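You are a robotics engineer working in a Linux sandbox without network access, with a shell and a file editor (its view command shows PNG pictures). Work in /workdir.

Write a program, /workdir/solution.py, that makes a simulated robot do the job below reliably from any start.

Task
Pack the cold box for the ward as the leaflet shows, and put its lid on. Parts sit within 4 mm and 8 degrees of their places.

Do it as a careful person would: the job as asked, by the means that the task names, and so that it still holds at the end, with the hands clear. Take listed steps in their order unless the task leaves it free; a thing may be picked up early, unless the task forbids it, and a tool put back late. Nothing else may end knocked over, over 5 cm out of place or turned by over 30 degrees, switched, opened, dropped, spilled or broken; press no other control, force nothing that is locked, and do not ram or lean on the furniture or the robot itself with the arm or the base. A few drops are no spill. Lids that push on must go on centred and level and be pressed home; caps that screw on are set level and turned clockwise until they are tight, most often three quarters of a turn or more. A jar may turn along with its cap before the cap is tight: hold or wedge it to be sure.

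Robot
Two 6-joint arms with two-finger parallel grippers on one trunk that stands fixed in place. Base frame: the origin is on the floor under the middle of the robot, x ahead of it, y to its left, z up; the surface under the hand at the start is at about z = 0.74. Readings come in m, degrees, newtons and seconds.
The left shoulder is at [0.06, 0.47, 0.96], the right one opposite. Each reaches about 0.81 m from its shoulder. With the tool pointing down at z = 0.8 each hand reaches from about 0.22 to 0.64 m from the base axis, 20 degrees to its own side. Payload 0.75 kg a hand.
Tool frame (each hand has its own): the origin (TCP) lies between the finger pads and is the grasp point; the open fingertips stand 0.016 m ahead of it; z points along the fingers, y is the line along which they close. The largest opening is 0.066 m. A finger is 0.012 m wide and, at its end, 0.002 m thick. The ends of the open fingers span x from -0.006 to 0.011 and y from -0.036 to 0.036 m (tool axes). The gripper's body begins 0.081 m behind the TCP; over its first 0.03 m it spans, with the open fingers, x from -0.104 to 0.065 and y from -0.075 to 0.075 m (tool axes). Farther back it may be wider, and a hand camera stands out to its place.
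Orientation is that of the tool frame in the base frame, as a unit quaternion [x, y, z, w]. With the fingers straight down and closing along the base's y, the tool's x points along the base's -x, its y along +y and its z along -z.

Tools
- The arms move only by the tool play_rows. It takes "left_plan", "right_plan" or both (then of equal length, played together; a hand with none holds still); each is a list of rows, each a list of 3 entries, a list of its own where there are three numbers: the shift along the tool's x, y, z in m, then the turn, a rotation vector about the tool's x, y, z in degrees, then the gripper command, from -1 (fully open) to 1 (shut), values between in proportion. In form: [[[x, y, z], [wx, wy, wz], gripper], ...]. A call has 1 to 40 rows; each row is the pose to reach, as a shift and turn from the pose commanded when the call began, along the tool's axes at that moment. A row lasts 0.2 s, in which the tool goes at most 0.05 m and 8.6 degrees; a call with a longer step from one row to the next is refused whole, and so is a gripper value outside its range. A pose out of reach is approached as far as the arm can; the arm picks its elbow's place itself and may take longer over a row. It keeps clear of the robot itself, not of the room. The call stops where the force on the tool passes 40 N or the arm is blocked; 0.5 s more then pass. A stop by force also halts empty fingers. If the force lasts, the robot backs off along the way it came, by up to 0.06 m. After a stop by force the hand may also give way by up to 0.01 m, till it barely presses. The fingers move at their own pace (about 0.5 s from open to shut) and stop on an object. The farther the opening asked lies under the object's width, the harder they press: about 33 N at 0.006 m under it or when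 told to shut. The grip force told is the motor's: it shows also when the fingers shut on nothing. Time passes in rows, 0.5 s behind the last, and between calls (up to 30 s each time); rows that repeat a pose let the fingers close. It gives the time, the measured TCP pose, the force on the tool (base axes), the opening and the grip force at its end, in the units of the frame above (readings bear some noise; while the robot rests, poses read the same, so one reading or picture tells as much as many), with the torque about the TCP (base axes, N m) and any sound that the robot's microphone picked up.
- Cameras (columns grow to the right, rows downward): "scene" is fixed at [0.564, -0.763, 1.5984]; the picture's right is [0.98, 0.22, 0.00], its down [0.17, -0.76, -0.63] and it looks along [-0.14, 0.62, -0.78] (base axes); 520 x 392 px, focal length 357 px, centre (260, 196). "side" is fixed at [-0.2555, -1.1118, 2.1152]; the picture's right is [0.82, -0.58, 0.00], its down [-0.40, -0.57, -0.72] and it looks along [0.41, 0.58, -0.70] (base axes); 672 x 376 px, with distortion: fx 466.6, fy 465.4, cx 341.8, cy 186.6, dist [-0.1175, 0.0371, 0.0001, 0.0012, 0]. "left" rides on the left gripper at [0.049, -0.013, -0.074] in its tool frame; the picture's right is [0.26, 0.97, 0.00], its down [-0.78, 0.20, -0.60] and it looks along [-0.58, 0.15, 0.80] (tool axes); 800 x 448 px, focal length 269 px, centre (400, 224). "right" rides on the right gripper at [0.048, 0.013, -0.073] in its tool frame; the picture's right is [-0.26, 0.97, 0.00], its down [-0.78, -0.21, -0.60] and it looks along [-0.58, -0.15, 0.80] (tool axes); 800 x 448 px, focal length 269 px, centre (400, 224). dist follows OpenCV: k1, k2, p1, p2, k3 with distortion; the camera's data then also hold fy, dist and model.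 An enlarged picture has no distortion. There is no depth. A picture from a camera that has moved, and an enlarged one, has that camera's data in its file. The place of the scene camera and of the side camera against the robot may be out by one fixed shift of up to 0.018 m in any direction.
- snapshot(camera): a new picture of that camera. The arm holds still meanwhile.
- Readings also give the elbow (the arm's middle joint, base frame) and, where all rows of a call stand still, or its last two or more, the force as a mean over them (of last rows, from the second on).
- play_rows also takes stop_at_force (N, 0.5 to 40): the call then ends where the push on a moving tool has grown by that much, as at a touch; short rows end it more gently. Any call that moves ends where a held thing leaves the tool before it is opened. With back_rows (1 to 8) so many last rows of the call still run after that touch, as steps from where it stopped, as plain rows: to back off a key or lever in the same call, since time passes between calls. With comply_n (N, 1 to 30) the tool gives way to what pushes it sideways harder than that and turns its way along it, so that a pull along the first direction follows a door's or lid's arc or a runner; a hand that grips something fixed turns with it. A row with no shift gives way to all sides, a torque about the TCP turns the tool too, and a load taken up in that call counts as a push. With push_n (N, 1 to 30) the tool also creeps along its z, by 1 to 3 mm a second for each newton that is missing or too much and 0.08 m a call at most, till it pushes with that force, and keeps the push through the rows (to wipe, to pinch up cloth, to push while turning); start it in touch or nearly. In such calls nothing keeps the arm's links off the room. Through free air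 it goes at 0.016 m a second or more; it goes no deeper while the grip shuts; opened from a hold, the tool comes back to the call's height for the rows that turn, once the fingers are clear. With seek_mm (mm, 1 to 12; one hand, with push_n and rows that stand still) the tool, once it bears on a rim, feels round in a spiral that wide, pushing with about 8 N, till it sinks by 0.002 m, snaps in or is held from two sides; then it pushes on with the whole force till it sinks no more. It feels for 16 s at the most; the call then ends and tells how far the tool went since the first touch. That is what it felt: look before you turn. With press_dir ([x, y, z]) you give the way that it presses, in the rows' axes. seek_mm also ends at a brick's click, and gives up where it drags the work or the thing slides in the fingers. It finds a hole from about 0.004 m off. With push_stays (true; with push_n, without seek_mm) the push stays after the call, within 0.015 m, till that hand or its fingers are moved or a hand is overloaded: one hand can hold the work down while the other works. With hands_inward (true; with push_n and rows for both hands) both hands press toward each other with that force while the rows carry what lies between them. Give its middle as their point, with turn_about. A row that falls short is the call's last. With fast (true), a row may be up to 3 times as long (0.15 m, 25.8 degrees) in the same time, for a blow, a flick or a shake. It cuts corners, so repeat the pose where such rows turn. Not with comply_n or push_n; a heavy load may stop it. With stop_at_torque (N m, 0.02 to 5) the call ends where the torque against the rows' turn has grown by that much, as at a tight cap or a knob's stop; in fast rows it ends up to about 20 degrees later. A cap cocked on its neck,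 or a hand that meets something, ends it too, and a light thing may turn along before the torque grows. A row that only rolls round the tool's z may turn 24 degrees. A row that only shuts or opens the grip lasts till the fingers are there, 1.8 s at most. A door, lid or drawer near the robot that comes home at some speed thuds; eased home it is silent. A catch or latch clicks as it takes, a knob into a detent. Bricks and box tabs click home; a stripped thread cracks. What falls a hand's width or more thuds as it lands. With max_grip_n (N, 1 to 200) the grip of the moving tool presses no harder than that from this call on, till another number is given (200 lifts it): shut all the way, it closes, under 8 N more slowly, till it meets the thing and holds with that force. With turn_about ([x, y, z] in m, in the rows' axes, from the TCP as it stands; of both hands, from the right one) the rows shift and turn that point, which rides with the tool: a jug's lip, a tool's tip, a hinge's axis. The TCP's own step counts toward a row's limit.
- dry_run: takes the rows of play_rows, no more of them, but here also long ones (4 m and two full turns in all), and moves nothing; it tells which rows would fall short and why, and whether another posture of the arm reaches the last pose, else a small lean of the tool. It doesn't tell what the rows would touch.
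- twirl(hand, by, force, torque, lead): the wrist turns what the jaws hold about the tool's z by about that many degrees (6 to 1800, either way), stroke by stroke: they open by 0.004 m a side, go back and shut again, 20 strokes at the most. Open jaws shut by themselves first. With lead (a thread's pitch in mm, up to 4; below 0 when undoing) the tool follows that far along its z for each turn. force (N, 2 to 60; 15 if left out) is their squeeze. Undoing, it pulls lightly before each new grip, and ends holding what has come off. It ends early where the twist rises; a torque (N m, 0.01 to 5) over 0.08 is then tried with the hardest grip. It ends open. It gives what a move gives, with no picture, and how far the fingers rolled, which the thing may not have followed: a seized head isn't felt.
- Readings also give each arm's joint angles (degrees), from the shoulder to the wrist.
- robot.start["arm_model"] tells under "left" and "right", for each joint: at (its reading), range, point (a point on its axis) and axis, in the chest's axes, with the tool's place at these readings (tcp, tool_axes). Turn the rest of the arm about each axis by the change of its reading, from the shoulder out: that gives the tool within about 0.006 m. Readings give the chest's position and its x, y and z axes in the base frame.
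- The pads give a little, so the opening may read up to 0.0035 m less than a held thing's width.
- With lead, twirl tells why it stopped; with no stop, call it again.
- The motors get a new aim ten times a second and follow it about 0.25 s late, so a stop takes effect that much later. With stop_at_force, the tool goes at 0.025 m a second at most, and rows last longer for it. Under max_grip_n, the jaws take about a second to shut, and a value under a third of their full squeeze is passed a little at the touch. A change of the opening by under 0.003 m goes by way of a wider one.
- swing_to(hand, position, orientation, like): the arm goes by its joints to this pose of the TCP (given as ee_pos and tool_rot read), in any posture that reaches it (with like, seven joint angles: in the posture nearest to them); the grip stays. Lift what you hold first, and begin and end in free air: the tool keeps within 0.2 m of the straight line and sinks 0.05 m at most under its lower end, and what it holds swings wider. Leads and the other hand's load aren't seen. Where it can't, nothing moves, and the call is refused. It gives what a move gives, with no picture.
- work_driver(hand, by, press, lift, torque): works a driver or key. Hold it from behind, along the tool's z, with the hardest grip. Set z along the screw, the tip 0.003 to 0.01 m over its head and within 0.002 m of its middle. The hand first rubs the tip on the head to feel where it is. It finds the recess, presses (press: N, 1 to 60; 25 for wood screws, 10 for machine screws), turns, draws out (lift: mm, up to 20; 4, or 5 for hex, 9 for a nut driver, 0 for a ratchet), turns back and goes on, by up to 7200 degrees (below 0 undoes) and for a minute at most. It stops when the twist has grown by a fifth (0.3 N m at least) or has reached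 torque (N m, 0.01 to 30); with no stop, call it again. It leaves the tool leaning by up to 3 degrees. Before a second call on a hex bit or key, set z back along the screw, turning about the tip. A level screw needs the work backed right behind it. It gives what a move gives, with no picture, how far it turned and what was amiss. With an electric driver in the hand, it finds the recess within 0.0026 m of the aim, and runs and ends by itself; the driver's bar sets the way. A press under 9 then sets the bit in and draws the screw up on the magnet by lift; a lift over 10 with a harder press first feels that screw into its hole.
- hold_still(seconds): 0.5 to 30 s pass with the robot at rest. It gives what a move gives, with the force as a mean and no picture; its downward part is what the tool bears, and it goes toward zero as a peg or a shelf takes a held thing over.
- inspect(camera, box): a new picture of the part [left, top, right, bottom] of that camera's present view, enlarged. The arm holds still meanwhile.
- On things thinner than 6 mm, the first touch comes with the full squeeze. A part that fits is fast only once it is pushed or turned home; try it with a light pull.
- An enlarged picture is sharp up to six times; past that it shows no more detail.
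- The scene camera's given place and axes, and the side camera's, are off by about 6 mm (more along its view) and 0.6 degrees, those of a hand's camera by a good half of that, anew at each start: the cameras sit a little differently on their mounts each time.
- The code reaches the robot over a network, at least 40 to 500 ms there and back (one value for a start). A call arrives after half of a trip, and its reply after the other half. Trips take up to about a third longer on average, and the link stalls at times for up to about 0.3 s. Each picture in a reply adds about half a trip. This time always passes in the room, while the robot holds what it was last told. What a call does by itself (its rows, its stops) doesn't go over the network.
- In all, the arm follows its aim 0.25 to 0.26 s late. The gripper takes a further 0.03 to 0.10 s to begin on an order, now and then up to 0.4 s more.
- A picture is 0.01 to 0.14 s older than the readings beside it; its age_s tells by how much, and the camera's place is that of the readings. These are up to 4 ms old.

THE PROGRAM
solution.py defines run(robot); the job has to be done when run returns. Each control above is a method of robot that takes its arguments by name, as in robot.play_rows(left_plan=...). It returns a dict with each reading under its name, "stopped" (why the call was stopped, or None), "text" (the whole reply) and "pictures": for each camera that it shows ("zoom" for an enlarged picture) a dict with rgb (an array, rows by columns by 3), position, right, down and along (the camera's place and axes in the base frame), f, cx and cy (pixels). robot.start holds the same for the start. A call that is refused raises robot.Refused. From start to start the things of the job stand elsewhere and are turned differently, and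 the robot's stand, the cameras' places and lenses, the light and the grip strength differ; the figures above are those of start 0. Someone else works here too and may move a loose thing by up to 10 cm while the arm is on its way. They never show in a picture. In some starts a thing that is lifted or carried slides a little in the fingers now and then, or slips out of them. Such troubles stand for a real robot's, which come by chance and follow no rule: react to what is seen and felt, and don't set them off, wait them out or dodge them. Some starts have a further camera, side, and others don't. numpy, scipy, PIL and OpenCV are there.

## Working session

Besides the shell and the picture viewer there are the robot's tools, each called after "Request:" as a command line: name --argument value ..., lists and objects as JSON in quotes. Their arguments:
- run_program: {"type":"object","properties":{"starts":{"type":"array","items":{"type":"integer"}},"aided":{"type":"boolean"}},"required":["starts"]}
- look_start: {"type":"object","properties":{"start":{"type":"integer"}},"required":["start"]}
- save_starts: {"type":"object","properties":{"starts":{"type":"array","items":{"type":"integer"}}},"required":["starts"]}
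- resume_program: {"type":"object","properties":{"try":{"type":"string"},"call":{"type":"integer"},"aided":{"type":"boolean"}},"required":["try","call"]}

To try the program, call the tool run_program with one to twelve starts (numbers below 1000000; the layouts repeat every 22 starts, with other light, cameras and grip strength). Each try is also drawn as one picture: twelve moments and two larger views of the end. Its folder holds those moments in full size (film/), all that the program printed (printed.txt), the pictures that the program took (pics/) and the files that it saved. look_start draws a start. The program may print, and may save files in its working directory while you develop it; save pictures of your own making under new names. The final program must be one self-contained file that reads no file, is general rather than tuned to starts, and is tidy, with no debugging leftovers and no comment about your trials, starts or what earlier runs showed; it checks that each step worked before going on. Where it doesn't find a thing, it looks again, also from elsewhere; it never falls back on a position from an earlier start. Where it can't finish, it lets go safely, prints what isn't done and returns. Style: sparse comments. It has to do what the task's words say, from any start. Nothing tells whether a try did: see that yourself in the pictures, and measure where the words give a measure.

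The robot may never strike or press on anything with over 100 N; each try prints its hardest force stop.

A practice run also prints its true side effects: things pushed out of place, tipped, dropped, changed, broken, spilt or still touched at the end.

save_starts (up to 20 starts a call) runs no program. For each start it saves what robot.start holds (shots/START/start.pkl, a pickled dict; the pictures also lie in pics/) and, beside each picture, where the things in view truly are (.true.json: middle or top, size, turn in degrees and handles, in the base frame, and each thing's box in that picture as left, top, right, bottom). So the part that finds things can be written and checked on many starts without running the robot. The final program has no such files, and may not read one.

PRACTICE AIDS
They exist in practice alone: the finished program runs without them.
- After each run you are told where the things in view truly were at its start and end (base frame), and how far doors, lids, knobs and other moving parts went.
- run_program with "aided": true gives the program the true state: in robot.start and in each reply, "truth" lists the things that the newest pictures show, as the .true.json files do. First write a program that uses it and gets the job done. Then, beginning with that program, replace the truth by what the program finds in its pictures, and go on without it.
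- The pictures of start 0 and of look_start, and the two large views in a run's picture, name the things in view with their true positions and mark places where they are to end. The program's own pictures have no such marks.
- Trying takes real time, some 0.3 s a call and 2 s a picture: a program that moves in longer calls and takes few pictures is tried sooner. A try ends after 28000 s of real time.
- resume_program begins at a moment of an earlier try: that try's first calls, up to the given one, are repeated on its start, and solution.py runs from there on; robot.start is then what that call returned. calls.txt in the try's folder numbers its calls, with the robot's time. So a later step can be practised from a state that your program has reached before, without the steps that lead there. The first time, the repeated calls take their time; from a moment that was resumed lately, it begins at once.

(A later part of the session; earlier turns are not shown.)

```bash
cd /workdir && cat src/f_plan.py
```

```text
# ---------------------------------------------------------------- planning

APPROACH, HOVER, CARRY = 0.06, RIM + 0.025, 0.04
SLACK, TIGHT, RELEASE = 0.024, 0.011, 0.009
REGRASP = 3.0
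RIM_POINTS = lattice(corners((-0.1, -0.07, 0), (0.1, 0.07, RIM + 0.003)), (11, 8, 2))[1::2]
RIM_POINTS = RIM_POINTS[(np.abs(RIM_POINTS[:, :2]) > (0.099, 0.069)).any(1)]


def clearance(P, parts):
    """Least distance from each set of points to the parts, up to 0.04 m."""
    flat = P.reshape(-1, 3)
    d = np.full(len(flat), 0.04)
    for part in parts:
        near = np.flatnonzero(((flat - part.centre) ** 2).sum(1) < (np.hypot(part.kind.radius, part.kind.height / 2) + 0.04) ** 2)
        d[near] = np.minimum(d[near], distance(xf(inv(part.T), flat[near]), part.kind.slabs))
    return d.reshape(P.shape[:-1]).min(-1)


def crowding(paths, openings, parts, margin, ground=TABLE, least=0.0015):
    """Cost of the nearness of the hand to the parts and the table, for arrays of poses that it passes."""
    c = np.zeros(openings.shape)
    for opening in np.unique(openings):
        some, P = openings == opening, hand_points(opening)
        W = [xf(G[some], P) for G in paths]
        c[some] = np.min([clearance(w, parts) for w in W] + [W[0][:, P[:, 2] < -0.02, 2].min(1) - ground - 0.004], 0)
    return np.where(c < least, np.inf, (2 * np.maximum(1 - c / margin, 0)) ** 2)


def posture(arm, G, rise):
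    """Cost of holding something at these tool poses and above them."""
    return arm.strain(G) + 0.5 * arm.strain(raised(G, rise)) + ((180 - tilt_of(G)) / 35) ** 2


def grasp_poses(kind, T):
    """Tool poses for a part, lifted where the fingertips would meet the ground, and what that costs."""
    G = T @ kind.grasps
    tips = xf(G, TIPS)[..., 2].min(-1) - np.abs(G[..., 2, 1]) * (kind.widths[:, None] + SLACK) / 2
    lift = np.maximum(xf(T, kind.points)[:, 2].min() + 0.002 - tips, 0)
    return raised(G, lift), np.where(np.abs(G[..., 2, 1]) < 0.35, kind.effort + (lift / 0.005) ** 2, np.inf)


def nearing(G, widths, parts):
    """Cost of bringing the hand to these grasps, opened wide and opened only a little."""
    paths = [backed(G, d) for d in (0, 0.02, 0.04, APPROACH)] + [raised(G, CARRY)]
    wide = crowding(paths, widths + SLACK, parts, 0.012)
    narrow, some = np.full(len(G), np.inf), wide > 4
    narrow[some] = 4 + crowding([P[some] for P in paths], widths[some] + TIGHT, parts, 0.012, least=0.0)
    return np.array([wide, narrow])


def table_costs(arm, kind, T, parts=None, only=True):
    """Cost of each grasp for taking a part from this pose or leaving it there; without parts, a quick guess."""
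    G, cost = grasp_poses(kind, T)
    ok = np.isfinite(cost) & only & (tilt_of(G) > 120)
    cost = np.where(ok, cost, np.inf)
    cost[ok] += posture(arm, G[ok], CARRY) + 0.3 * arm.strain(backed(G[ok], APPROACH))
    if parts is not None:
        ok = np.isfinite(cost)
        cost[ok] += nearing(G[ok], (kind.widths[:, None] + 0 * ok)[ok], parts).min(0)
    return cost


def folded(kind, cost):
    """Costs of grasps with the part turned the best of its equal ways."""
    return np.min([np.roll(cost, k * len(cost) // kind.turns, 0) for k in range(kind.turns)], 0)


class Seat:
    """A part's place in the box's frame. Each gate is a narrow entry on the way down to it:
    its height over the place, the sideways offset at which it is passed, and the error allowed there."""

    def __init__(self, kind, place, gates, neighbours, base=None):
        self.kind, self.place, self.gates, self.base, self.part = kind, place, gates, base, None
        self.rise = HOVER - place[2, 3]
        self.ease = np.where(np.abs(kind.pitches) < 46, kind.effort + (np.minimum(kind.pitches, 0) / 20) ** 2, np.inf)
        ok = np.isfinite(self.ease)
        parts = [Part(BOX, np.eye(4))] + [Part(s.kind, s.place) for s in neighbours]
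        self.ease[ok] += leaving(place @ kind.grasps[ok], (kind.widths[:, None] + 0 * ok)[ok] + RELEASE, parts)

    @property
    def T(self):
        """The place, carried along with the insert where it lies in that."""
        if self.base is None or self.base.part is None:
            return self.place
        insert = self.base.part.in_box
        return at(*xf(insert, (0, 0, FOAM))[:2], 0, yaw_of(insert)) @ self.place

    def costs(self, arm, box):
        cost, ok = self.ease.copy(), np.isfinite(self.ease)
        cost[ok] += posture(arm, box @ self.T @ self.kind.grasps[ok], self.rise)
        return folded(self.kind, cost)

    def error(self, T):
        """How far a pose in the box's frame is from the place, in m and degrees."""
        D, half = inv(self.T) @ T, 180 / self.kind.turns
        yaw = 0 if self.kind.turns > 2 else abs((yaw_of(D) + half) % (2 * half) - half)
        return norm((xf(D, self.kind.centre) - self.kind.centre) * [1, 1, 0.6]), max(tilt_of(D), yaw)


def leaving(G, openings, parts, ground=0.0, least=0.0015):
    """Cost of opening the hand this wide at these poses and lifting it."""
    return crowding([raised(G, dz) for dz in (0, 0.01, 0.025)], openings, parts, 0.007, ground, least)


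def seats_of_box():
    rim, ribs, level = RIM - FLOOR, RIBS - FLOOR, FLOOR + FOAM - SOCKET
    seats = [Seat(PACK, at(side * 0.078, 0, FLOOR), [(rim, -side * 0.004, 0.003), (ribs, 0, 0.002)], []) for side in (-1, 1)]
    insert = Seat(INSERT, at(0, 0, FLOOR), [(rim, 0, 0.0025), (ribs, 0, 0.0022)], seats)
    seats.append(insert)
    vials = [Seat(VIAL, at(*xy, level), [], []) for xy in HOLES]
    seats += [Seat(VIAL, v.place, [(SOCKET, 0, 0.0015)], seats + [u for u in vials if u is not v], insert) for v in vials]
    seats.append(Seat(LOGGER, at(*SLOT, level), [(SOCKET, 0, 0.0015)], seats, insert))
    return seats + [Seat(LID, at(0, 0, RIM - PLUG), [(PLUG, 0, 0.0028)], [])]


class Move:
    """Taking a part with one grasp and leaving it at a pose on the table, or with none, in its seat."""

    def __init__(self, arm, part, costs, target=None):
        self.arm, self.part, self.target, self.cost = arm, part, target, costs.min()
        self.index = np.unravel_index(costs.argmin(), costs.shape)
        self.width = part.kind.widths[self.index[0]]


def drag_path(A, B, n=10):
    """Poses of the box on its way: first towards the robot, then sideways and round."""
    turn, way = wrap(yaw_of(B) - yaw_of(A)), (B - A)[:3, 3]
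    return np.array([shifted(A @ rot("z", turn * t ** 3), way * [t * (2 - t), t ** 3, 0]) for t in np.linspace(0, 1, n)])


class Planner:
    def __init__(self, scene):
        self.scene, self.arms, self.seats = scene, scene.arms, seats_of_box()
        self.box_goal, self.reserved, self.barred = None, [], []

    def free(self, kind):
        return [s for s in self.seats if s.kind is kind and s.part is None]

    def seat_costs(self, arm, kind):
        box = self.scene.box.T if self.box_goal is None else self.box_goal
        return np.min([s.costs(arm, box) for s in self.free(kind)], 0)

    def choose(self, kind):
        """The best next move that brings a part of this kind to its seat, or nearer to it."""
        parts = [p for p in self.scene.of(kind) if p.seat is None]
        picks = [(a, p, table_costs(a, kind, p.T, self.scene.standing([p])) + p.misses) for p in parts for a in self.arms]
        moves = [Move(a, p, c + self.seat_costs(a, kind)) for a, p, c in picks]
        if min(m.cost for m in moves) > REGRASP + 2:
            moves += self.stagings(*min(picks, key=lambda x: x[2].min()))
        return min(moves, key=lambda m: m.cost)

    def best_seat(self, arm):
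        """The free seat that suits a held part as it sits in the hand, and the part's turn in it."""
        kind, best = arm.held.kind, (np.inf, None, None)
        turns = np.linspace(0, 360, 72 if kind.turns > 2 else kind.turns, endpoint=False)
        for seat in self.free(kind):
            G = self.scene.box.T @ seat.T @ rot("z", turns) @ inv(arm.hold)
            cost = leaving(G, np.full(len(G), arm.opening + 0.003 + RELEASE), self.scene.standing(), TABLE, -0.002) + posture(arm, G, seat.rise)
            best = min(best, (cost.min(), seat, rot("z", turns[cost.argmin()])), key=lambda x: x[0])
        return best[1:]

    def widest(self, arm):
        """How far the hand may open where it is."""
        openings = np.minimum(arm.opening + 0.003 + RELEASE + np.array([0.021, 0.012, 0.005, 0]), 0.066)
        return openings[leaving(np.array([arm.tool] * 4), openings, self.scene.standing(), TABLE - 0.01, -1).argmin()]

    def aside(self, part):
        picks = [(a, part, table_costs(a, part.kind, part.T, self.scene.standing([part])) + part.misses) for a in self.arms]
        return min((m for pick in picks for m in self.stagings(*pick)), key=lambda m: m.cost, default=None)

    def free_spots(self, part, rest):
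        """Some points on the bare table, each with the yaws at which a part has room there."""
        room, others = self.scene.room(0), self.scene.standing([part]) + self.reserved + self.barred
        P, yaws = CELLS[10:42:3, 26:115:4].reshape(-1, 3), np.arange(0, 360, 30)
        for p in P[np.argsort(np.sin(np.arange(len(P)) * 12.9))]:
            W = xf(pose(p) @ rot("z", yaws) @ rest, part.kind.skin)
            ok = (room(W).min(1) > 0.022) & (np.abs(W[..., 1]).max(1) < 0.5)
            if ok.any() and (clearance(W[ok], others) > 0.035).any():
                yield p, yaws[ok][clearance(W[ok], others) > 0.035]

    def resting_place(self, arm):
        """A free place on the table for the held part, as it sits in the hand."""
        part, best = arm.held, (np.inf, None)
        for extra, rest in enumerate(part.kind.rests):
            for p, yaws in itertools.islice(self.free_spots(part, rest), 60):
                T = pose(p) @ rot("z", yaws) @ rest
                G = T @ inv(arm.hold)
                cost = posture(arm, G, CARRY) + leaving(G, np.full(len(G), arm.opening + SLACK), self.scene.standing(), TABLE) + 6 * extra
                best = min(best, (cost.min(), T[cost.argmin()]), key=lambda x: x[0])
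        return best[1]

    def stagings(self, arm, part, pick):
        """Moves that leave a part on the table, where it is easier to take it on to its seat."""
        kind, others = part.kind, self.scene.standing([part]) + self.reserved
        if not np.isfinite(pick.min()):
            return []
        stand = np.where(np.abs(kind.pitches) < 53, 2 * REGRASP + (kind.pitches / 35) ** 2, np.inf)
        onward = {a: np.minimum(self.seat_costs(a, kind), stand) for a in self.arms}

        def move(T, parts, after):
            cost = pick + table_costs(arm, kind, T, parts, pick < pick.min() + 6)
            rest = after(T, parts) if np.isfinite(cost.min()) else 0
            return Move(arm, part, cost + rest + REGRASP + 2 * norm(T[:3, 3] - part.T[:3, 3]), T)

        def after(T, parts):
            return min((table_costs(a, kind, T, parts, c < np.inf) + c).min() for a, c in onward.items())

        for rest in kind.rests:
            moves, period = [], 360 // (kind.turns if rest is kind.rests[0] else 1)
            for p, yaws in itertools.islice(self.free_spots(part, rest), 45):
                known = functools.cache(lambda yaw: after(at(*p, yaw) @ rest, None))
                moves += [move(at(*p, yaw) @ rest, None, lambda *_: known(yaw % period)) for yaw in yaws]
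            moves = [move(m.target, others, after) for m in sorted(moves, key=lambda m: m.cost)[:12]]
            if any(np.isfinite(m.cost) for m in moves):
                return moves
        return []

    def box_plan(self, fixed=()):
        """Where to drag the box so that both hands work well in it: (move, parts in the way), or None to leave it."""
        scene, box = self.scene, self.scene.box
        loose = [p for p in scene.standing([box]) if p.seat is None]
        picks = {(a, p): table_costs(a, p.kind, p.T) for a in self.arms for p in loose}
        holds = {a: table_costs(a, BOX, box.T, scene.standing([box])) + box.misses for a in self.arms}
        rough = scene.room(-1e-9)
        outline = lattice(corners((-0.102, -0.072, 0.012), (0.102, 0.072, 0.012)), (15, 11, 1))[:165]

        def work(T):
            total = 0.0
            for seat in (s for s in self.seats if s.part is None):
                costs = {a: seat.costs(a, T) for a in self.arms}
                direct = [(picks[a, p] + costs[a]).min() - min(picks[b, p].min() for b in self.arms)
                          for a in self.arms for p in loose if p.kind is seat.kind and np.isfinite(picks[a, p].min())]
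                total += min(direct + [REGRASP + c.min() for c in costs.values()] + [50])
            return total

        best, least = None, work(box.T) - 1.5
        for x, y, turn in itertools.product(np.arange(0.3, 0.43, 0.03), np.arange(-0.16, 0.17, 0.04), range(-60, 61, 15)):
            path = drag_path(box.T, at(x, y, TABLE, yaw_of(box.T) + turn))
            swept = xf(path, outline)
            room = rough(swept).min(1)
            if room[-1] < 0.025 or room.min() < min(0.015, room[0]):
                continue
            gaps = [(p, clearance(swept, [p])) for p in loose]
            in_way = [p for p, c in gaps if c[1:].min() < min(0.018, c[0] - 0.002) or c[-1] < 0.025]
            cost = (turn / 45) ** 2 + sum(1.5 + 25 * p.kind.radius + 100 * (p in fixed) for p in in_way)
            moves = [Move(a, box, c + 0.5 * table_costs(a, BOX, path[-1], only=np.isfinite(c)), path[-1]) for a, c in holds.items()]
            move = min(moves, key=lambda m: m.cost)
            cost += 0.3 * move.cost
            if cost < least and cost + work(path[-1]) < least:
                best, least = (move, in_way), cost + work(path[-1])
        return best

    def margins(self, arm, Q):
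        """How far the hand and its load keep from everything at these postures."""
        P = hand_points(max(arm.opening, arm.aperture))
        if arm.held is not None:
            P = np.vstack([P, xf(arm.hold, arm.held.kind.skin)])
        W = xf(arm.true(Q), P)
        other = next(a for a in self.arms if a is not arm).body()
        mine = arm.body(Q)
        apart = norm(mine[:, :, None] - other, axis=-1).min((1, 2)) - 0.075
        far_side = (0.72 + 0.5 * (W[..., 2] - TABLE) - W[..., 0]).min(1)
        return np.min([clearance(W, self.scene.standing()), W[..., 2].min(1) - TABLE - 0.01, apart, far_side,
                       off_plate(arm.true(Q)) - 0.01], 0)

    def route(self, arm, goal):
        """Postures by which the arm gets to a goal posture clear of everything."""
        def above(q):
            Q = arm.solve(raised(np.array([arm.true(q)] * 3), np.array([0.04, 0.09, 0.15])))[0]
            return [[]] + [[x] for x in Q[np.isfinite(strain(Q, 0))]]

        best, most = None, -np.inf
        options = sorted(itertools.product(enumerate(above(arm.q)), enumerate(above(goal))), key=lambda x: x[0][0] + x[1][0])
        for stations in [a + b + [goal] for (_, a), (_, b) in options] + [above(arm.q)[-1] + [arm.home] + above(goal)[-1] + [goal]]:
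            Q = np.array([arm.q] + stations)
            Q = np.vstack([np.linspace(a, b, 3 + int(np.abs(b - a) @ [0.6, 0.6, 0.5, 0.2, 0.25, 0.1])) for a, b in zip(Q, Q[1:])])
            c, p = self.margins(arm, Q), arm.true(Q)[:, :3, 3]
            need = np.min([0.03 + 0 * c] + [c[k] - 0.003 + 0.15 * norm(p - p[k], axis=1) for k in (0, -1)], 0)
            if (c - need).min() >= 0:
                return stations
            if (c - need).min() > most:
                best, most = stations, (c - need).min()
        return best

    def vantage(self, arm, T):
        """A posture at or near a tool pose from which the camera sees the box's rim past the held part."""
        steps = np.vstack([(0, 0, 0)] + [ring(r, z, 12) for r in (0.05, 0.1, 0.15) for z in (0.01, 0.06)])
        poses = np.array([shifted(T @ rot("y", tilt), d) for tilt in (0, -12, 12) for d in steps])
        cost = 0.3 * arm.strain(poses) + [np.divide(gap(T, U), (0.1, 20)).sum() for U in poses]
        Q, rim, best = arm.solve(poses)[0], xf(self.scene.box.T, RIM_POINTS), (np.inf, None)
        for k in np.argsort(cost):
            if cost[k] < best[0] and (k == 0 or self.margins(arm, Q[k:k + 1])[0] > 0.018):
                blind = max(1 - arm.would_see(Q[k], rim, []).mean() / 0.45, 0)
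                best = min(best, (cost[k] + 5 * blind, Q[k]), key=lambda x: x[0])
        return best[1]

    def viewpoint(self, arms, points, span, shun=(), without=(), slant=0):
        """An arm and a posture from which its camera sees the points well, from about this far."""
        target, solids, best = points.mean(0), self.scene.solids(without, -0.002), (np.inf, None, None)
        turns = (rot("z", np.arange(0.0, 360, 15))[:, None] @ DOWN @ rot("y", -np.arange(-25.0, 51, 15))).reshape(-1, 4, 4)
        for arm in arms:
            solids_now = solids + next(a for a in self.arms if a is not arm).solids()
            aims = xf(arm.mount, span * unit(np.array([(u, -0.3, 1.0) for u in (-0.4, 0.0, 0.4)])))
            T = np.vstack([shifted(turns, target - turns[:, :3, :3] @ aim) for aim in aims])
            Q, short = arm.solve(T)
            cost = strain(Q, np.maximum(short - 0.06, 0)) + 20 * short + np.abs(Q - arm.q).max(1) / 150
            sight = unit((T @ arm.mount)[:, :3, 3] - target)
            cost += ((np.degrees(np.arccos(sight[:, 2])) - slant) / 30) ** 2 + sum(3 * (sight @ s > 0.9) for s in shun)
            order = [k for k in np.argsort(cost)[:60] if np.isfinite(cost[k])]
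            for k, margin in zip(order, self.margins(arm, Q[order]) if order else []):
                if margin > 0.03 and cost[k] < best[0]:
                    total = cost[k] + 8 * (1 - arm.would_see(Q[k], points, solids_now).mean())
                    best = min(best, (total, arm, Q[k]), key=lambda x: x[0])
        return best[1:]
```

```bash
cd /workdir && cat src/g_job.py
```

```text
# ---------------------------------------------------------------- the job

SURVEY = [(0.46, 0.2, 1.02, -150, -10), (0.46, 0.2, 1.02, -90, -10), (0.3, 0.22, 1.02, -30, 0), (0.52, 0.3, 1.02, 30, 5)]
ORDER = [PACK, INSERT, VIAL, LOGGER, LID]


class Lowering:
    """Guides a held part down into a seat; sight measures part and box anew and tells whether it could."""

    def __init__(self, scene, arm, seat, turn):
        self.scene, self.arm, self.seat, self.turn = scene, arm, seat, turn

    def place(self, height, aside=0.0):
        return self.scene.box.T @ pose((aside, 0, height)) @ self.seat.T @ self.turn

    def goal(self, height, aside=0.0):
        return self.place(height, aside) @ inv(self.arm.hold)

    def miss(self, aside=0.0):
        """Sideways error of the part's foot, and its height over the seat."""
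        foot = self.seat.kind.foot
        off = xf(inv(self.place(0, aside)) @ self.arm.tool @ self.arm.hold, foot) - foot
        return norm(off[:, :2], axis=1).max(), off[:, 2].mean()

    def align(self, sight, height, aside, allowed):
        for _ in range(4):
            self.arm.line(self.goal(height + 0.008, aside), 0.008, lead=0.5)
            seen = sight()
            if DEBUG: DEBUG("miss", self, aside, "align")
            if not seen or self.miss(aside)[0] > 0.014:
                return False
            if self.miss(aside)[0] < allowed:
                return True
        return self.miss(aside)[0] < 2 * allowed

    def enter(self, sight, height, aside, allowed):
        for _ in range(3):
            if not self.align(sight, height, aside, allowed):
                return False
            self.arm.line(self.goal(height - 0.012, aside), 0.004, touching=True, lead=0.3)
            seen = sight()
            if DEBUG: DEBUG("miss", self, aside, "enter")
            if seen and self.miss()[1] < height - 0.0045:
                return True
            self.arm.relax()
            self.arm.line(raised(self.arm.tool, 0.006))
        return False

    def sink(self):
        """Goes on down in short steps, and eases off sideways where the part binds."""
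        arm, ease, binds = self.arm, np.zeros(3), 0
        if self.seat.kind is PACK:
            # Rubbing on the slot's far side would wedge the soft arm, rubbing on the near side does not.
            across = self.scene.box.T[:3, 0]
            ease += 0.001 * across * np.sign(across @ (arm.shoulder - arm.tool[:3, 3]))
        while binds < 3:
            height = self.miss()[1] - 0.014 if self.miss()[1] > 0.016 else -0.007
            goal = shifted(self.goal(height), ease)
            arm.line(goal, 0.005, touching=True, lead=0.5)
            if DEBUG: DEBUG("miss", self, 0, "home")
            if self.miss()[1] < 0.005 and height < 0:
                return
            if self.miss()[1] > max(height, 0) + 0.005:
                binds, ease = binds + 1, ease + 0.0012 * unit((goal - arm.tool)[:3, 3] * [1, 1, 0])
                arm.relax()

    def lower(self, sight):
        """True with the part down in its seat, or so deep in its guide that it slides home; False with it back above the box."""
        if all(self.enter(sight, *gate) for gate in self.seat.gates):
            self.sink()
            if self.miss()[1] < max(0.007, min(self.seat.gates[-1][0] - 0.008, 0.02)):
                return True
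        self.arm.line(raised(self.arm.tool, self.seat.rise - self.miss()[1]), 0.008)
        return False


class Job:
    def __init__(self, robot):
        self.arms = [Arm(robot, side) for side in ("left", "right")]
        self.scene = Scene(self.arms)
        self.plan = Planner(self.scene)

    def other(self, arm):
        return self.arms[arm is self.arms[0]]

    def go(self, arm, q, alone=True):
        if alone:
            self.park(self.other(arm))
        for _ in range(3):
            if arm.swing(self.plan.route(arm, q)):
                return
            arm.line(raised(arm.tool, 0.03))
        raise Stuck("the %s arm is blocked" % arm.side)

    def park(self, arm):
        if np.abs(arm.q - arm.home).max() > 5:
            self.go(arm, arm.home, alone=False)

    def look(self, arm, doubt=0.012):
        view = arm.picture()
        view.load_seen = arm.held is not None and arm.see_load(view, self.scene.solids())
        self.scene.update(view, doubt)
        return view

    def look_at(self, points, span, shun=(), doubt=0.012, **options):
        arm, q = self.plan.viewpoint([a for a in self.arms if a.held is None], points, span, shun, **options)
        if arm is not None:
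            arm.aperture = 0.066
            self.go(arm, q)
            return self.look(arm, doubt)

    # ---- finding things

    def tour(self):
        views = []
        for arm in sorted(self.arms, key=lambda a: -np.abs(a.q - a.home).max()):
            arm.aperture = 0.066
            for q in [arm.solve(arm.station(*s))[0] for s in SURVEY] + [arm.home]:
                self.go(arm, q)
                views.append(arm.picture())
        return views

    def survey(self):
        scene, views = self.scene, self.tour()
        for arm in self.arms:
            arm.find_fingers([v for v in views if v.arm is arm])
        for view in views:
            view.arm.place(view)
        scene.find_box(views)
        if scene.box is None:
            raise Stuck("the cold box was not found")
        for kind in KINDS[1:]:
            scene.search(kind, views)
        for view in views:
            scene.map_ground(view)
        if scene.label_side(views) < 0:
            scene.put_box(scene.box.T @ rot("z", 180))
        for kind in KINDS[1:]:
            self.find(kind)

    def find(self, kind, near=None, views=()):
        """Looks for missing parts of a kind: in pictures at hand, round a point, then all over the table."""
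        scene, views = self.scene, list(views)

        def missing():
            if len(scene.of(kind)) < kind.count and views:
                scene.search(kind, views, levels=scene.levels())
            return len(scene.of(kind)) < kind.count

        points = [] if near is None else [near[:2]] * 3
        points += [(x, y) for y in (0.15, -0.15, 0.45, -0.45) for x in (0.35, 0.62)]
        shun = []
        for x, y in points:
            if not missing():
                return
            area = ring(0.09, TABLE + 0.03, 12, x, y)
            view = self.look_at(area, 0.32, shun if near is not None and len(shun) < 3 else ())
            if view is not None:
                views.append(view)
                shun.append(unit(view.eye - area.mean(0)))
        if missing():
            raise Stuck("a %s was not found" % kind.name)

    def lose(self, part, views=()):
        self.scene.parts.remove(part)
        self.find(part.kind, part.centre, views)
        found = self.scene.parts[-1]
        if norm(found.centre - part.centre) < 0.01:
            found.misses = part.misses + 0.3

    def find_box_again(self, doubt):
        box, shun = self.scene.box, []
        for span in (0.3, 0.36, 0.42):
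            view = self.look_at(xf(box.T, RIM_POINTS), span, shun, doubt=doubt, slant=20)
            if view is not None and box.seen is view:
                return
            shun += [] if view is None else [unit(view.eye - box.centre)]
        raise Stuck("the cold box is no longer to be seen")

    # ---- taking and leaving

    def take(self, move):
        """Grips a part; False if it is not where it was, or the grip fails."""
        arm, part, kind, scene = move.arm, move.part, move.part.kind, self.scene
        planned, G = part.T, grasp_poses(kind, part.T)[0][move.index]
        gape = move.width + (SLACK, TIGHT)[nearing(G[None], np.array([move.width]), scene.standing([part])).argmin()]
        arm.aperture = min(gape, 0.066)
        self.go(arm, arm.solve(backed(G, APPROACH))[0])
        view = self.look(arm)
        if part not in scene.parts:
            return False
        if part.seen is not view:
            part.misses[move.index] += 1
            self.find_box_again(0.03) if kind is BOX else self.lose(part, [view])
            return False
        if max(np.divide(gap(planned, part.T), (0.015, 12))) > 1:
            return False
        G = grasp_poses(kind, part.T)[0][move.index]
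        arrived = arm.line(backed(G, 0.035)) and arm.reach(G, 0.0015, 0.008, 2)
        if DEBUG: DEBUG("grasp", arm, G, part)
        if arrived and gap(arm.tool, G)[0] < 0.007:
            before = arm.tool
            arm.grip(0)
            if -0.006 < arm.opening - move.width < 0.003:
                arm.held, arm.pinch, arm.hold_seen = part, xf(kind.grasps[move.index], (PAD_X, 0, 0.005)), False
                arm.hold = kind.squared(inv(before) @ part.T, arm.pinch)
                return True
            arm.grip(gape)
        part.misses[move.index] += 2
        arm.line(backed(arm.tool, APPROACH))
        return False

    def let_go(self, arm, lift):
        arm.relax()
        opening = self.plan.widest(arm)
        part, arm.held = arm.held, None
        part.T = arm.tool @ arm.hold
        arm.grip(opening)
        arm.line(raised(arm.tool, lift), 0.008)

    def set_down(self, arm, target=None):
        """Leaves the held part on the table."""
        part = arm.held
        for _ in range(4):
            if target is None or not np.isfinite(posture(arm, target @ inv(arm.hold), CARRY)):
                target = self.plan.resting_place(arm)
            if target is None:
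                target = part.T
            self.go(arm, arm.solve(raised(target, CARRY) @ inv(arm.hold))[0])
            self.look(arm)
            if clearance(xf(target, part.kind.skin), self.scene.standing()) > 0.01:
                arm.line(raised(target, 0.008) @ inv(arm.hold), lead=0.7)
                arm.line(raised(target, -0.01) @ inv(arm.hold), 0.004, touching=True)
                if DEBUG: DEBUG("down", arm, target)
                if xf(arm.tool @ arm.hold, part.kind.points)[:, 2].min() < TABLE + 0.01:
                    self.let_go(arm, CARRY + 0.02)
                    part.T, part.misses = part.kind.levelled(part.T), 0 * part.misses
                    return
                arm.relax()
                arm.line(raised(arm.tool, CARRY))
            self.plan.barred.append(Part(part.kind, target))
            target = None
        raise Stuck("there is no room to put the %s down" % part.kind.name)

    def carry_out(self, move):
        arm, part, box = move.arm, move.part, self.scene.box
        if DEBUG: DEBUG("move", move)
        if not np.isfinite(move.cost):
            raise Stuck("the %s cannot be reached" % part.kind.name)
        if not self.take(move):
            return
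        in_box = (np.abs(xf(inv(box.T), part.centre)[:2]) < (0.1, 0.07)).all()
        try:
            arm.line(raised(arm.tool, max(TABLE + HOVER - xf(part.T, part.kind.points)[:, 2].min(), CARRY) if in_box else CARRY), 0.008)
            self.look(arm)
            if move.target is not None:
                self.set_down(arm, move.target)
            elif not self.seat(arm):
                self.set_down(arm)
        except Slipped:
            if DEBUG: DEBUG("SLIPPED")
            part.T, arm.held = arm.tool @ arm.hold, None
            self.lose(part)

    # ---- the box

    def drag(self, move):
        arm, scene = move.arm, self.scene
        if DEBUG: DEBUG("move", move)
        if not self.take(move):
            return False
        start = scene.box.T
        path = drag_path(start, move.target, 200)[np.rint(199 * ease(int(gap(start, move.target)[0] / 0.01) + 8)).astype(int)]
        try:
            arm.trace(raised(path @ inv(start) @ arm.tool, 0.002), touching=True)
            self.let_go(arm, 0.06)
        except Slipped:
            arm.held = None
            arm.line(raised(arm.tool, 0.06))
        scene.put_box(scene.box.T)
        scene.calibration.box_moved()
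        self.find_box_again(0.03)
        return True

    def bring_box(self):
        """Draws the box to where both hands reach into it, after clearing its way."""
        plan, fixed = self.plan, []
        for _ in range(12):
            found = plan.box_plan(fixed)
            if found is None:
                break
            move, in_way = found
            if in_way:
                plan.box_goal, plan.reserved = move.target, [Part(BOX, T) for T in drag_path(self.scene.box.T, move.target)]
                aside = plan.aside(in_way[0])
                plan.box_goal, plan.reserved = None, []
                if aside is None or not np.isfinite(aside.cost):
                    fixed.append(in_way[0])
                else:
                    self.carry_out(aside)
            else:
                self.drag(move)

    # ---- packing

    def seat(self, arm):
        """Lowers the held part into its seat and leaves it there; False if it is still in the hand."""
        scene, part = self.scene, arm.held
        for _ in range(4):
            seat, turn = self.plan.best_seat(arm)
            if seat is None:
                return False
            way = Lowering(scene, arm, seat, turn)
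            sight = self.hover(way)
            if sight is not None and way.lower(sight):
                break
        else:
            return False
        if part.kind is LID:
            arm.press(18, 2)
        self.let_go(arm, max(seat.rise - 0.035, 0.05))
        seat.part, part.seat, part.in_box = part, seat, seat.T @ turn
        scene.put_box(scene.box.T)
        scene.calibration.box_moved()
        self.check(part, [self.look(self.other(arm) if part.kind is LID else arm)])
        return True

    def hover(self, way):
        """Brings the part over its seat; gives the function that measures both, or None if the box is not where it was."""
        arm, box, over = way.arm, self.scene.box, way.goal(way.seat.rise)
        if arm.held.kind is LID:
            self.go(arm, arm.solve(over)[0])
            sight = self.watcher(arm)
            seen = sight()
        else:
            self.go(arm, self.plan.vantage(arm, over))
            sight = lambda: self.look(arm).load_seen
            seen = self.look(arm) is box.seen
        if not seen:
            self.find_box_again(0.03)
        elif max(np.divide(gap(over, way.goal(way.seat.rise)), (0.02, 10))) < 1:
            if way.miss()[0] > 0.02:
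                self.go(arm, arm.solve(way.goal(way.seat.rise))[0])
            return sight

    def watcher(self, arm):
        """Brings the other hand's camera to where it sees lid and box; gives a function that measures with it."""
        scene, helper = self.scene, self.other(arm)
        side = xf(scene.box.T, np.vstack([rounded(0.109, 0.079, 0.014, z, n=2) for z in (0.01, 0.09, 0.125)]))
        _, q = self.plan.viewpoint([helper], side, 0.27, slant=50)
        helper.aperture = 0.066
        self.go(helper, helper.home if q is None else q, alone=False)

        box = None

        def sight():
            nonlocal box
            view = helper.picture()
            view.blockers += arm.solids(0.012)
            lid = fit([view], LID, arm.tool @ arm.hold, spread(0.008, 0.008, 1.5, 2), scene.solids(), 0.012)
            cover = moved(lid.T, LID.solids, 0.002)
            F = None if box is None else fit([view], BOX, box, spread(0.0007, 0.0003, 0.1, 0.3), cover, 0.004)
            if F is None or F.share < 0.75 and F.total > 15:
                F = fit([view], BOX, scene.box.T if box is None else box, spread(0.008, 0.008, 1.5, 2), cover, 0.012)
                if not (F.good(0.6, 50) or F.good(0.85, 30)):
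                    return False
            box = F.T
            if DEBUG: DEBUG("watch", view, lid, F)
            if lid.good(0.6, 50):
                arm.hold = inv(arm.tool) @ scene.box.T @ inv(box) @ lid.T
            return lid.good(0.6, 50)
        return sight

    def check(self, part, views):
        """Makes sure that a packed part sits right, from further sides if need be; if not, it counts as loose again."""
        scene, seat, shun = self.scene, part.seat, []
        top = xf(part.T, part.kind.points[part.kind.points[:, 2] > 0.45 * part.kind.height])
        part.seen = None
        for k in range(3):
            view = views[-1] if k == 0 else self.look_at(top, 0.2 + part.kind.radius, shun, without=[part], slant=45 * (part.kind is LID))
            if view is None:
                continue
            views.append(view)
            shun.append(unit(view.eye - top.mean(0)))
            seen = scene.see_packed(part, view, scene.loads(view), loose=True)
            if DEBUG: DEBUG("seated", part, view)
            if max(np.divide(seat.error(part.in_box), (0.0048, 7))) < 1 and (seen or scene.shows_top(part, view)):
                return
        seat.part = part.seat = None
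        part.misses = 0 * part.misses
        if part.seen is None:
            self.lose(part, [v for v in views[-1:] if v])

    def review(self):
        """Looks over all that is in the box."""
        view = self.look_at(xf(self.scene.box.T, rounded(0.08, 0.04, 0.01, 0.075, n=2)), 0.24)
        views = [view]
        for part in [p for p in self.scene.parts if p.seat is not None and p.kind is not INSERT]:
            self.check(part, views)

    def next_kind(self):
        return next((kind for kind in ORDER if self.plan.free(kind)), None)

    def pack(self):
        reviewed, stand = False, None
        for _ in range(45):
            kind = self.next_kind()
            if kind is None:
                return
            if stand is None or max(np.divide(gap(stand, self.scene.box.T), (0.03, 15))) > 1:
                self.bring_box()
                stand = self.scene.box.T
            if kind is LID and not reviewed:
                self.review()
                reviewed = self.next_kind() is LID
            else:
                self.carry_out(self.plan.choose(kind))
        if self.next_kind() is not None:
            raise Stuck("the %s would not go into its place" % self.next_kind().name)

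    def withdraw(self):
        for arm in self.arms:
            with contextlib.suppress(Stuck, Slipped):
                if arm.held is not None:
                    self.set_down(arm)
            with contextlib.suppress(Stuck, Slipped):
                self.park(arm)


def run(robot):
    job = Job(robot)
    try:
        job.survey()
        job.pack()
        print("The cold box is packed and closed.")
    except (Stuck, robot.Refused) as why:
        print("Stopped: %s. Not in place: %s." % (why, ", ".join(s.kind.name for s in job.plan.seats if s.part is None)))
    job.withdraw()
```

```bash
cd /workdir && cat dev/rec.py; cat tools/ov.py; cat tools/ed.py; ls runs | tail -30; nproc
```

```text
import pickle, time, traceback
LOG, NOTES, REC, LIMIT = [], [], [], 520
NAMES={'cold box':BOX,'cool pack':PACK,'insulin vial':VIAL,'temperature logger':LOGGER,'vial insert':INSERT,'cold box lid':LID}
OUT=open('debug.txt','w')
def say(*a):
    print('%3d'%REC[0].n,*a,file=OUT,flush=True)
def six(D):
    return '[%s mm %s deg]'%(' '.join('%.1f'%x for x in D[:3,3]*1e3),' '.join('%.1f'%x for x in np.degrees(logm(D[:3,:3]))))
def truth_rel(kind,near):
    """true foot of the part nearest to a point, in the box frame"""
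    tr=getattr(REC[0],'truth_',None) or []
    b=[t for t in tr if t['name']=='cold box']; c=[t for t in tr if NAMES.get(t['name']) is kind]
    if not b or not c: return ''
    t=min(c,key=lambda t:norm(np.subtract(t['centre'],near))); B=at(*b[0]['centre'][:2],TABLE,b[0]['yaw'])
    return 'TRUE centre in box %s yaw %d tilt %d'%((xf(inv(B),t['centre'])*1e3).round(0),wrap(t['yaw']-b[0]['yaw']),t['tilt'])
def DEBUG(what,*a):
    job=REC[1] if len(REC)>1 else None
    if what in('load','box','part'):
        arm,view,F=a[:3]; kind=arm.held.kind if what=='load' else BOX if what=='box' else a[3].kind
        NOTES.append(dict(n=REC[0].n,what=what,kind=kind.name,T=F.T,cam=view.T,count=F.count,share=F.share,opening=view.opening,tool=arm.true(view.q)))
        if what=='load': say('   load',F.count,'%.2f'%F.share,six(inv(arm.hold)@inv(arm.true(view.q))@F.T),'open %.1f'%(view.opening*1e3))
        elif what=='box':
            if F.count: say('   box',F.count,'%.2f'%F.share,six(inv(job.scene.box.T)@F.T))
        elif F.count and norm(a[3].centre-view.eye)<.2: say('   part',kind.name,F.count,'%.2f'%F.share,six(inv(a[3].T)@F.T))
    elif what=='watch':
        view,lid,box=a
        for k,F in((LID,lid),(BOX,box)): NOTES.append(dict(n=REC[0].n,what=what,kind=k.name,T=F.T,cam=view.T,count=F.count,share=F.share,opening=view.opening,tool=view.arm.true(view.q)))
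        say('   watch',lid.count,'%.2f'%lid.share,box.count,'%.2f'%box.share,six(inv(box.T)@lid.T))
    elif what=='move':
        m=a[0];k=m.part.kind
        say('MOVE',k.name,m.arm.side,'at',m.part.centre.round(3),'a%d p%d c%.1f'%(m.index[0],k.pitches[m.index[1]],m.cost),'' if m.target is None else '> %s tilt %d yaw %d'%(m.target[:2,3].round(2),tilt_of(m.target),yaw_of(m.target)),'t=%.0f'%REC[0].t)
    elif what=='grasp': say('  grasp err',six(inv(a[1])@a[0].tool))
    elif what=='down': say('  down',six(inv(a[1])@a[0].tool@a[0].hold))
    elif what=='miss':
        way,aside,why=a; arm=way.arm; B=inv(job.scene.box.T); goal=B@way.place(0,aside); T=B@arm.tool@arm.hold; D=T@inv(goal); D[:3,3]=T[:3,3]-goal[:3,3]
        say('  ',why,six(D),'%.1f'%(way.miss(aside)[0]*1e3),truth_rel(arm.held.kind,xf(arm.tool@arm.hold,(0,0,arm.held.kind.height/2))) if LOG[-1]['call']=='snapshot' else '')
    elif what=='seated':
        p,view=a; T=p.in_box; e=p.seat.error(T)
        say(' SEATED',p.kind.name,p.seen is view,(xf(T,(0,0,p.kind.height/2))*1e3).round(1),'err %.1f mm %.1f deg'%(e[0]*1e3,e[1]),truth_rel(p.kind,p.centre))
    else: say(what,*a)


class Recorder:
    def __init__(self, robot):
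        self.robot, self.start, self.Refused, self.n = robot, robot.start, robot.Refused, 0
        REC.append(self)
        self.keep("start", {}, robot.start)

    def keep(self, name, args, r):
        d = {k: v for k, v in r.items() if k not in ("pictures",)}
        d["pictures"] = {c: {k: v for k, v in p.items() if k != "rgb"} for c, p in r.get("pictures", {}).items()}
        LOG.append(dict(call=name, n=self.n, args=args, reply=d, wall=time.time()))
        if "t" in r: self.t = r["t"]
        if r.get("truth"): self.truth_ = r["truth"]
        if r.get("stopped"): say("   STOPPED", r["stopped"])
        for l in r.get('text','').split('\n'):
            if any(w in l for w in('sound','heard','click','thud','seek','push')): say('   TEXT',l[:200])

    def __getattr__(self, name):
        f = getattr(self.robot, name)

        def call(**args):
            if self.n > LIMIT: raise RuntimeError('call budget')
            r = f(**args)
            self.n += 1
            self.keep(name, args, r)
            return r
        return call


real_run, real_init = run, Job.__init__
def init(self, robot):
    real_init(self, robot); REC.append(self)
Job.__init__ = init


def run(robot):
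    np.set_printoptions(precision=4, suppress=True, linewidth=170)
    try:
        real_run(Recorder(robot))
    except Exception:
        print(traceback.format_exc()); say(traceback.format_exc())
    finally:
        print('calls',REC[0].n,'t %.0f'%REC[0].t,'cpu %.0f'%time.process_time())
        pickle.dump(LOG, open("log.pkl", "wb")); pickle.dump(NOTES, open("notes.pkl", "wb"))
exec(open('/workdir/tools/dbg.py').read())
def notes(run):
    d=glob.glob(f'/workdir/runs/{run}')[0]; L=load(run); N=pickle.load(open(d+'/notes.pkl','rb'))
    return {e['n']:e for e in L},N
KN={k.name:k for k in KINDS}
def nview(L,nt):
    c,p=next(iter(L[nt['n']]['reply']['pictures'].items()))
    return View(withrgb(p),nt['cam'],blockers=moved(nt['tool'],finger_solids(nt['opening']),0.002))
if __name__=='__main__':
    run=sys.argv[1]; ns=[int(x) for x in sys.argv[2].split(',')]; kinds=sys.argv[3].split(',') if len(sys.argv)>3 else None
    L,N=notes(run); ims=[]
    for n in ns:
        some={}
        for nt in N:
            if nt['n']==n and (kinds is None or nt['kind'] in kinds): some[(nt['kind'],nt['what'] if nt['what']!='part' else id(nt))]=nt
        if not some:
            p=next(iter(L[n]['reply']['pictures'].values())); im=cv2.imread(p['file'])
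        else:
            v=nview(L,next(iter(some.values()))); im=draw(v,[(KN[nt['kind']],nt['T']) for nt in some.values()])
        cv2.putText(im,str(n),(5,20),0,.7,(0,255,255),2); ims.append(im)
    tile(ims,2 if len(ims)>1 else 1)
def sub(p,old,new):
    p='/workdir/'+p; s=open(p).read(); assert old in s,(p,old[:60]); open(p,'w').write(s.replace(old,new))
def between(p,a,b,new):
    p='/workdir/'+p; s=open(p).read(); i=s.index(a); j=s.index(b,i) if b else len(s); open(p,'w').write(s[:i]+new+s[j:])
011_start20
011_start3
011_start4
011_start5
011_start7
012_start0
012_start17
013_start0
013_start1
013_start17
013_start5
014_start0
015_start0
015_start1
015_start17
015_start2
015_start5
015_start9
016_start1
016_start10
016_start11
016_start12
016_start16
016_start2
016_start3
016_start4
016_start6
016_start7
016_start8
016_start9
2
```

```bash
cd /workdir && awk '$1>=150 && $1<=200' runs/016_start7/debug.txt | cut -c1-190
```

```text
151    box 51 0.98 [2.1 -0.5 1.0 mm -0.2 -0.0 -0.2 deg]
151    part vial 51 0.98 [-0.1 0.2 0.8 mm -0.2 -0.1 0.1 deg]
153   grasp err [0.1 0.2 -0.3 mm 0.0 -0.3 0.0 deg]
156    load 95 0.98 [-0.9 -0.5 1.0 mm 0.2 0.7 0.1 deg] open 28.4
156    box 5 1.00 [-0.0 0.0 -0.0 mm 0.0 0.0 0.0 deg]
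158    load 93 0.96 [-0.1 0.1 0.1 mm 0.1 -0.0 -0.0 deg] open 28.4
158    box 233 0.99 [-0.9 0.5 -0.5 mm 0.6 -0.6 -0.1 deg]
160    load 93 0.96 [-0.1 0.0 0.2 mm 0.0 -0.0 -0.0 deg] open 28.4
160    box 175 0.95 [-1.5 0.8 0.9 mm 0.3 0.5 0.0 deg]
160    part vial insert 39 0.43 [1.5 -0.5 -0.8 mm -0.1 -0.4 -0.4 deg]
160    align [-0.2 0.0 28.9 mm -0.5 -0.4 -0.1 deg] 0.3 TRUE centre in box [27. 32. 83.] yaw 165 tilt 0
162    load 76 0.80 [-0.0 0.0 -0.0 mm 0.1 0.1 -0.0 deg] open 28.4
162    box 129 0.99 [0.0 -0.4 0.1 mm -0.2 0.1 0.0 deg]
162    part vial insert 53 0.56 [1.5 -0.5 -0.5 mm -0.1 -0.3 -0.2 deg]
162    enter [0.5 -0.3 9.1 mm 0.8 -0.1 0.2 deg] 0.6 TRUE centre in box [27. 30. 63.] yaw 165 tilt 1
163    home [0.1 -1.6 -1.2 mm 0.0 -0.1 0.2 deg] 1.7 
167    box 238 0.99 [1.3 -0.7 -1.0 mm -0.2 -0.4 -0.1 deg]
167    part vial insert 115 0.60 [0.3 -2.1 0.2 mm -0.1 -0.1 0.0 deg]
167    part vial 45 0.96 [2.6 0.2 -0.4 mm -0.5 -0.6 -0.3 deg]
167  SEATED vial True [28.6 28.9 52.3] err 0.4 mm 0.8 deg TRUE centre in box [28. 28. 53.] yaw 165 tilt 0
167 MOVE vial left at [0.475 0.355 0.771] a23 p0 c0.8  t=309
170    part vial 49 0.92 [1.6 3.6 -0.9 mm 0.4 -0.4 0.5 deg]
172   grasp err [0.4 -0.4 1.3 mm -0.2 -0.3 -0.0 deg]
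175    load 90 0.98 [1.2 -0.0 1.7 mm -0.1 0.5 0.3 deg] open 28.6
177    load 86 0.96 [0.0 0.0 0.0 mm 0.0 -0.1 0.0 deg] open 28.6
177    box 211 0.87 [-2.1 4.5 0.2 mm 1.7 0.2 0.2 deg]
180    load 86 0.95 [-0.1 0.1 0.3 mm 0.1 -0.1 -0.0 deg] open 28.6
180    box 134 0.86 [-8.0 2.4 -4.6 mm 0.3 0.0 -0.1 deg]
180    part vial insert 34 0.35 [-0.2 -0.2 1.1 mm 0.2 -0.1 -0.1 deg]
180    align [5.2 -1.7 36.4 mm -0.1 0.6 0.3 deg] 5.6 TRUE centre in box [-34. -33.  84.] yaw -38 tilt 3
182    load 87 0.96 [-0.0 0.0 0.1 mm 0.0 0.0 -0.0 deg] open 28.6
182    box 121 0.88 [1.4 -1.4 1.2 mm -0.7 0.0 -0.0 deg]
182    part vial insert 39 0.41 [-0.5 0.3 1.3 mm 0.1 -0.1 -0.1 deg]
182    align [1.0 1.4 26.0 mm 0.5 -0.5 -0.4 deg] 1.8 TRUE centre in box [-37. -30.  75.] yaw -39 tilt 3
184    load 85 0.94 [0.0 0.0 -0.1 mm 0.0 -0.0 -0.0 deg] open 28.6
184    box 116 0.88 [1.8 -0.6 0.3 mm -0.2 -0.1 0.0 deg]
184    part vial insert 107 0.93 [5.2 -0.6 2.3 mm -0.5 -0.2 0.3 deg]
184    align [-11.1 1.8 32.7 mm 0.3 0.5 -0.1 deg] 11.3 TRUE centre in box [-42. -31.  83.] yaw -39 tilt 2
186    load 88 0.96 [-0.0 0.0 0.1 mm -0.0 0.0 -0.0 deg] open 28.6
186    box 132 0.87 [-0.3 2.4 -1.3 mm 0.9 0.1 -0.0 deg]
186    part vial insert 53 0.68 [2.0 -0.2 -1.3 mm 0.4 -0.1 0.2 deg]
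186    align [-0.2 -3.0 27.0 mm -1.2 -0.7 0.0 deg] 3.0 TRUE centre in box [-30. -34.  75.] yaw -38 tilt 2
188    load 50 0.88 [0.1 -0.1 -0.2 mm -0.1 0.1 -0.0 deg] open 28.6
188    box 97 0.71 [-7.7 0.3 -0.4 mm -0.3 0.8 -0.0 deg]
188    part vial insert 28 0.35 [0.5 1.8 -0.4 mm 0.2 0.3 0.2 deg]
188    enter [6.7 -0.2 6.8 mm 0.1 -0.8 0.2 deg] 6.8 TRUE centre in box [-30. -31.  55.] yaw -38 tilt 3
189    home [3.8 0.5 5.2 mm -0.4 -0.6 -0.3 deg] 3.9 
191    home [3.4 1.0 5.4 mm -0.4 -0.6 -0.2 deg] 3.6 
193    home [2.8 1.5 5.3 mm -0.1 -0.5 -0.1 deg] 3.2 
198    box 169 0.94 [11.3 -5.2 4.1 mm -1.6 -1.3 -0.3 deg]
198    part vial insert 103 0.46 [-4.5 -0.3 -0.4 mm 0.1 0.6 -0.2 deg]
198    part vial 47 0.96 [5.6 2.0 0.9 mm 0.5 -1.0 -0.1 deg]
198  SEATED vial True [-27.5 -30.   53.7] err 5.2 mm 1.2 deg TRUE centre in box [-29. -30.  53.] yaw -31 tilt 0
200    box 306 1.00 [-0.4 -0.5 0.6 mm -0.6 0.4 0.2 deg]
200  SEATED vial True [-28.4 -29.4  53.2] err 6.3 mm 1.2 deg TRUE centre in box [-29. -30.  53.] yaw -31 tilt 0
```

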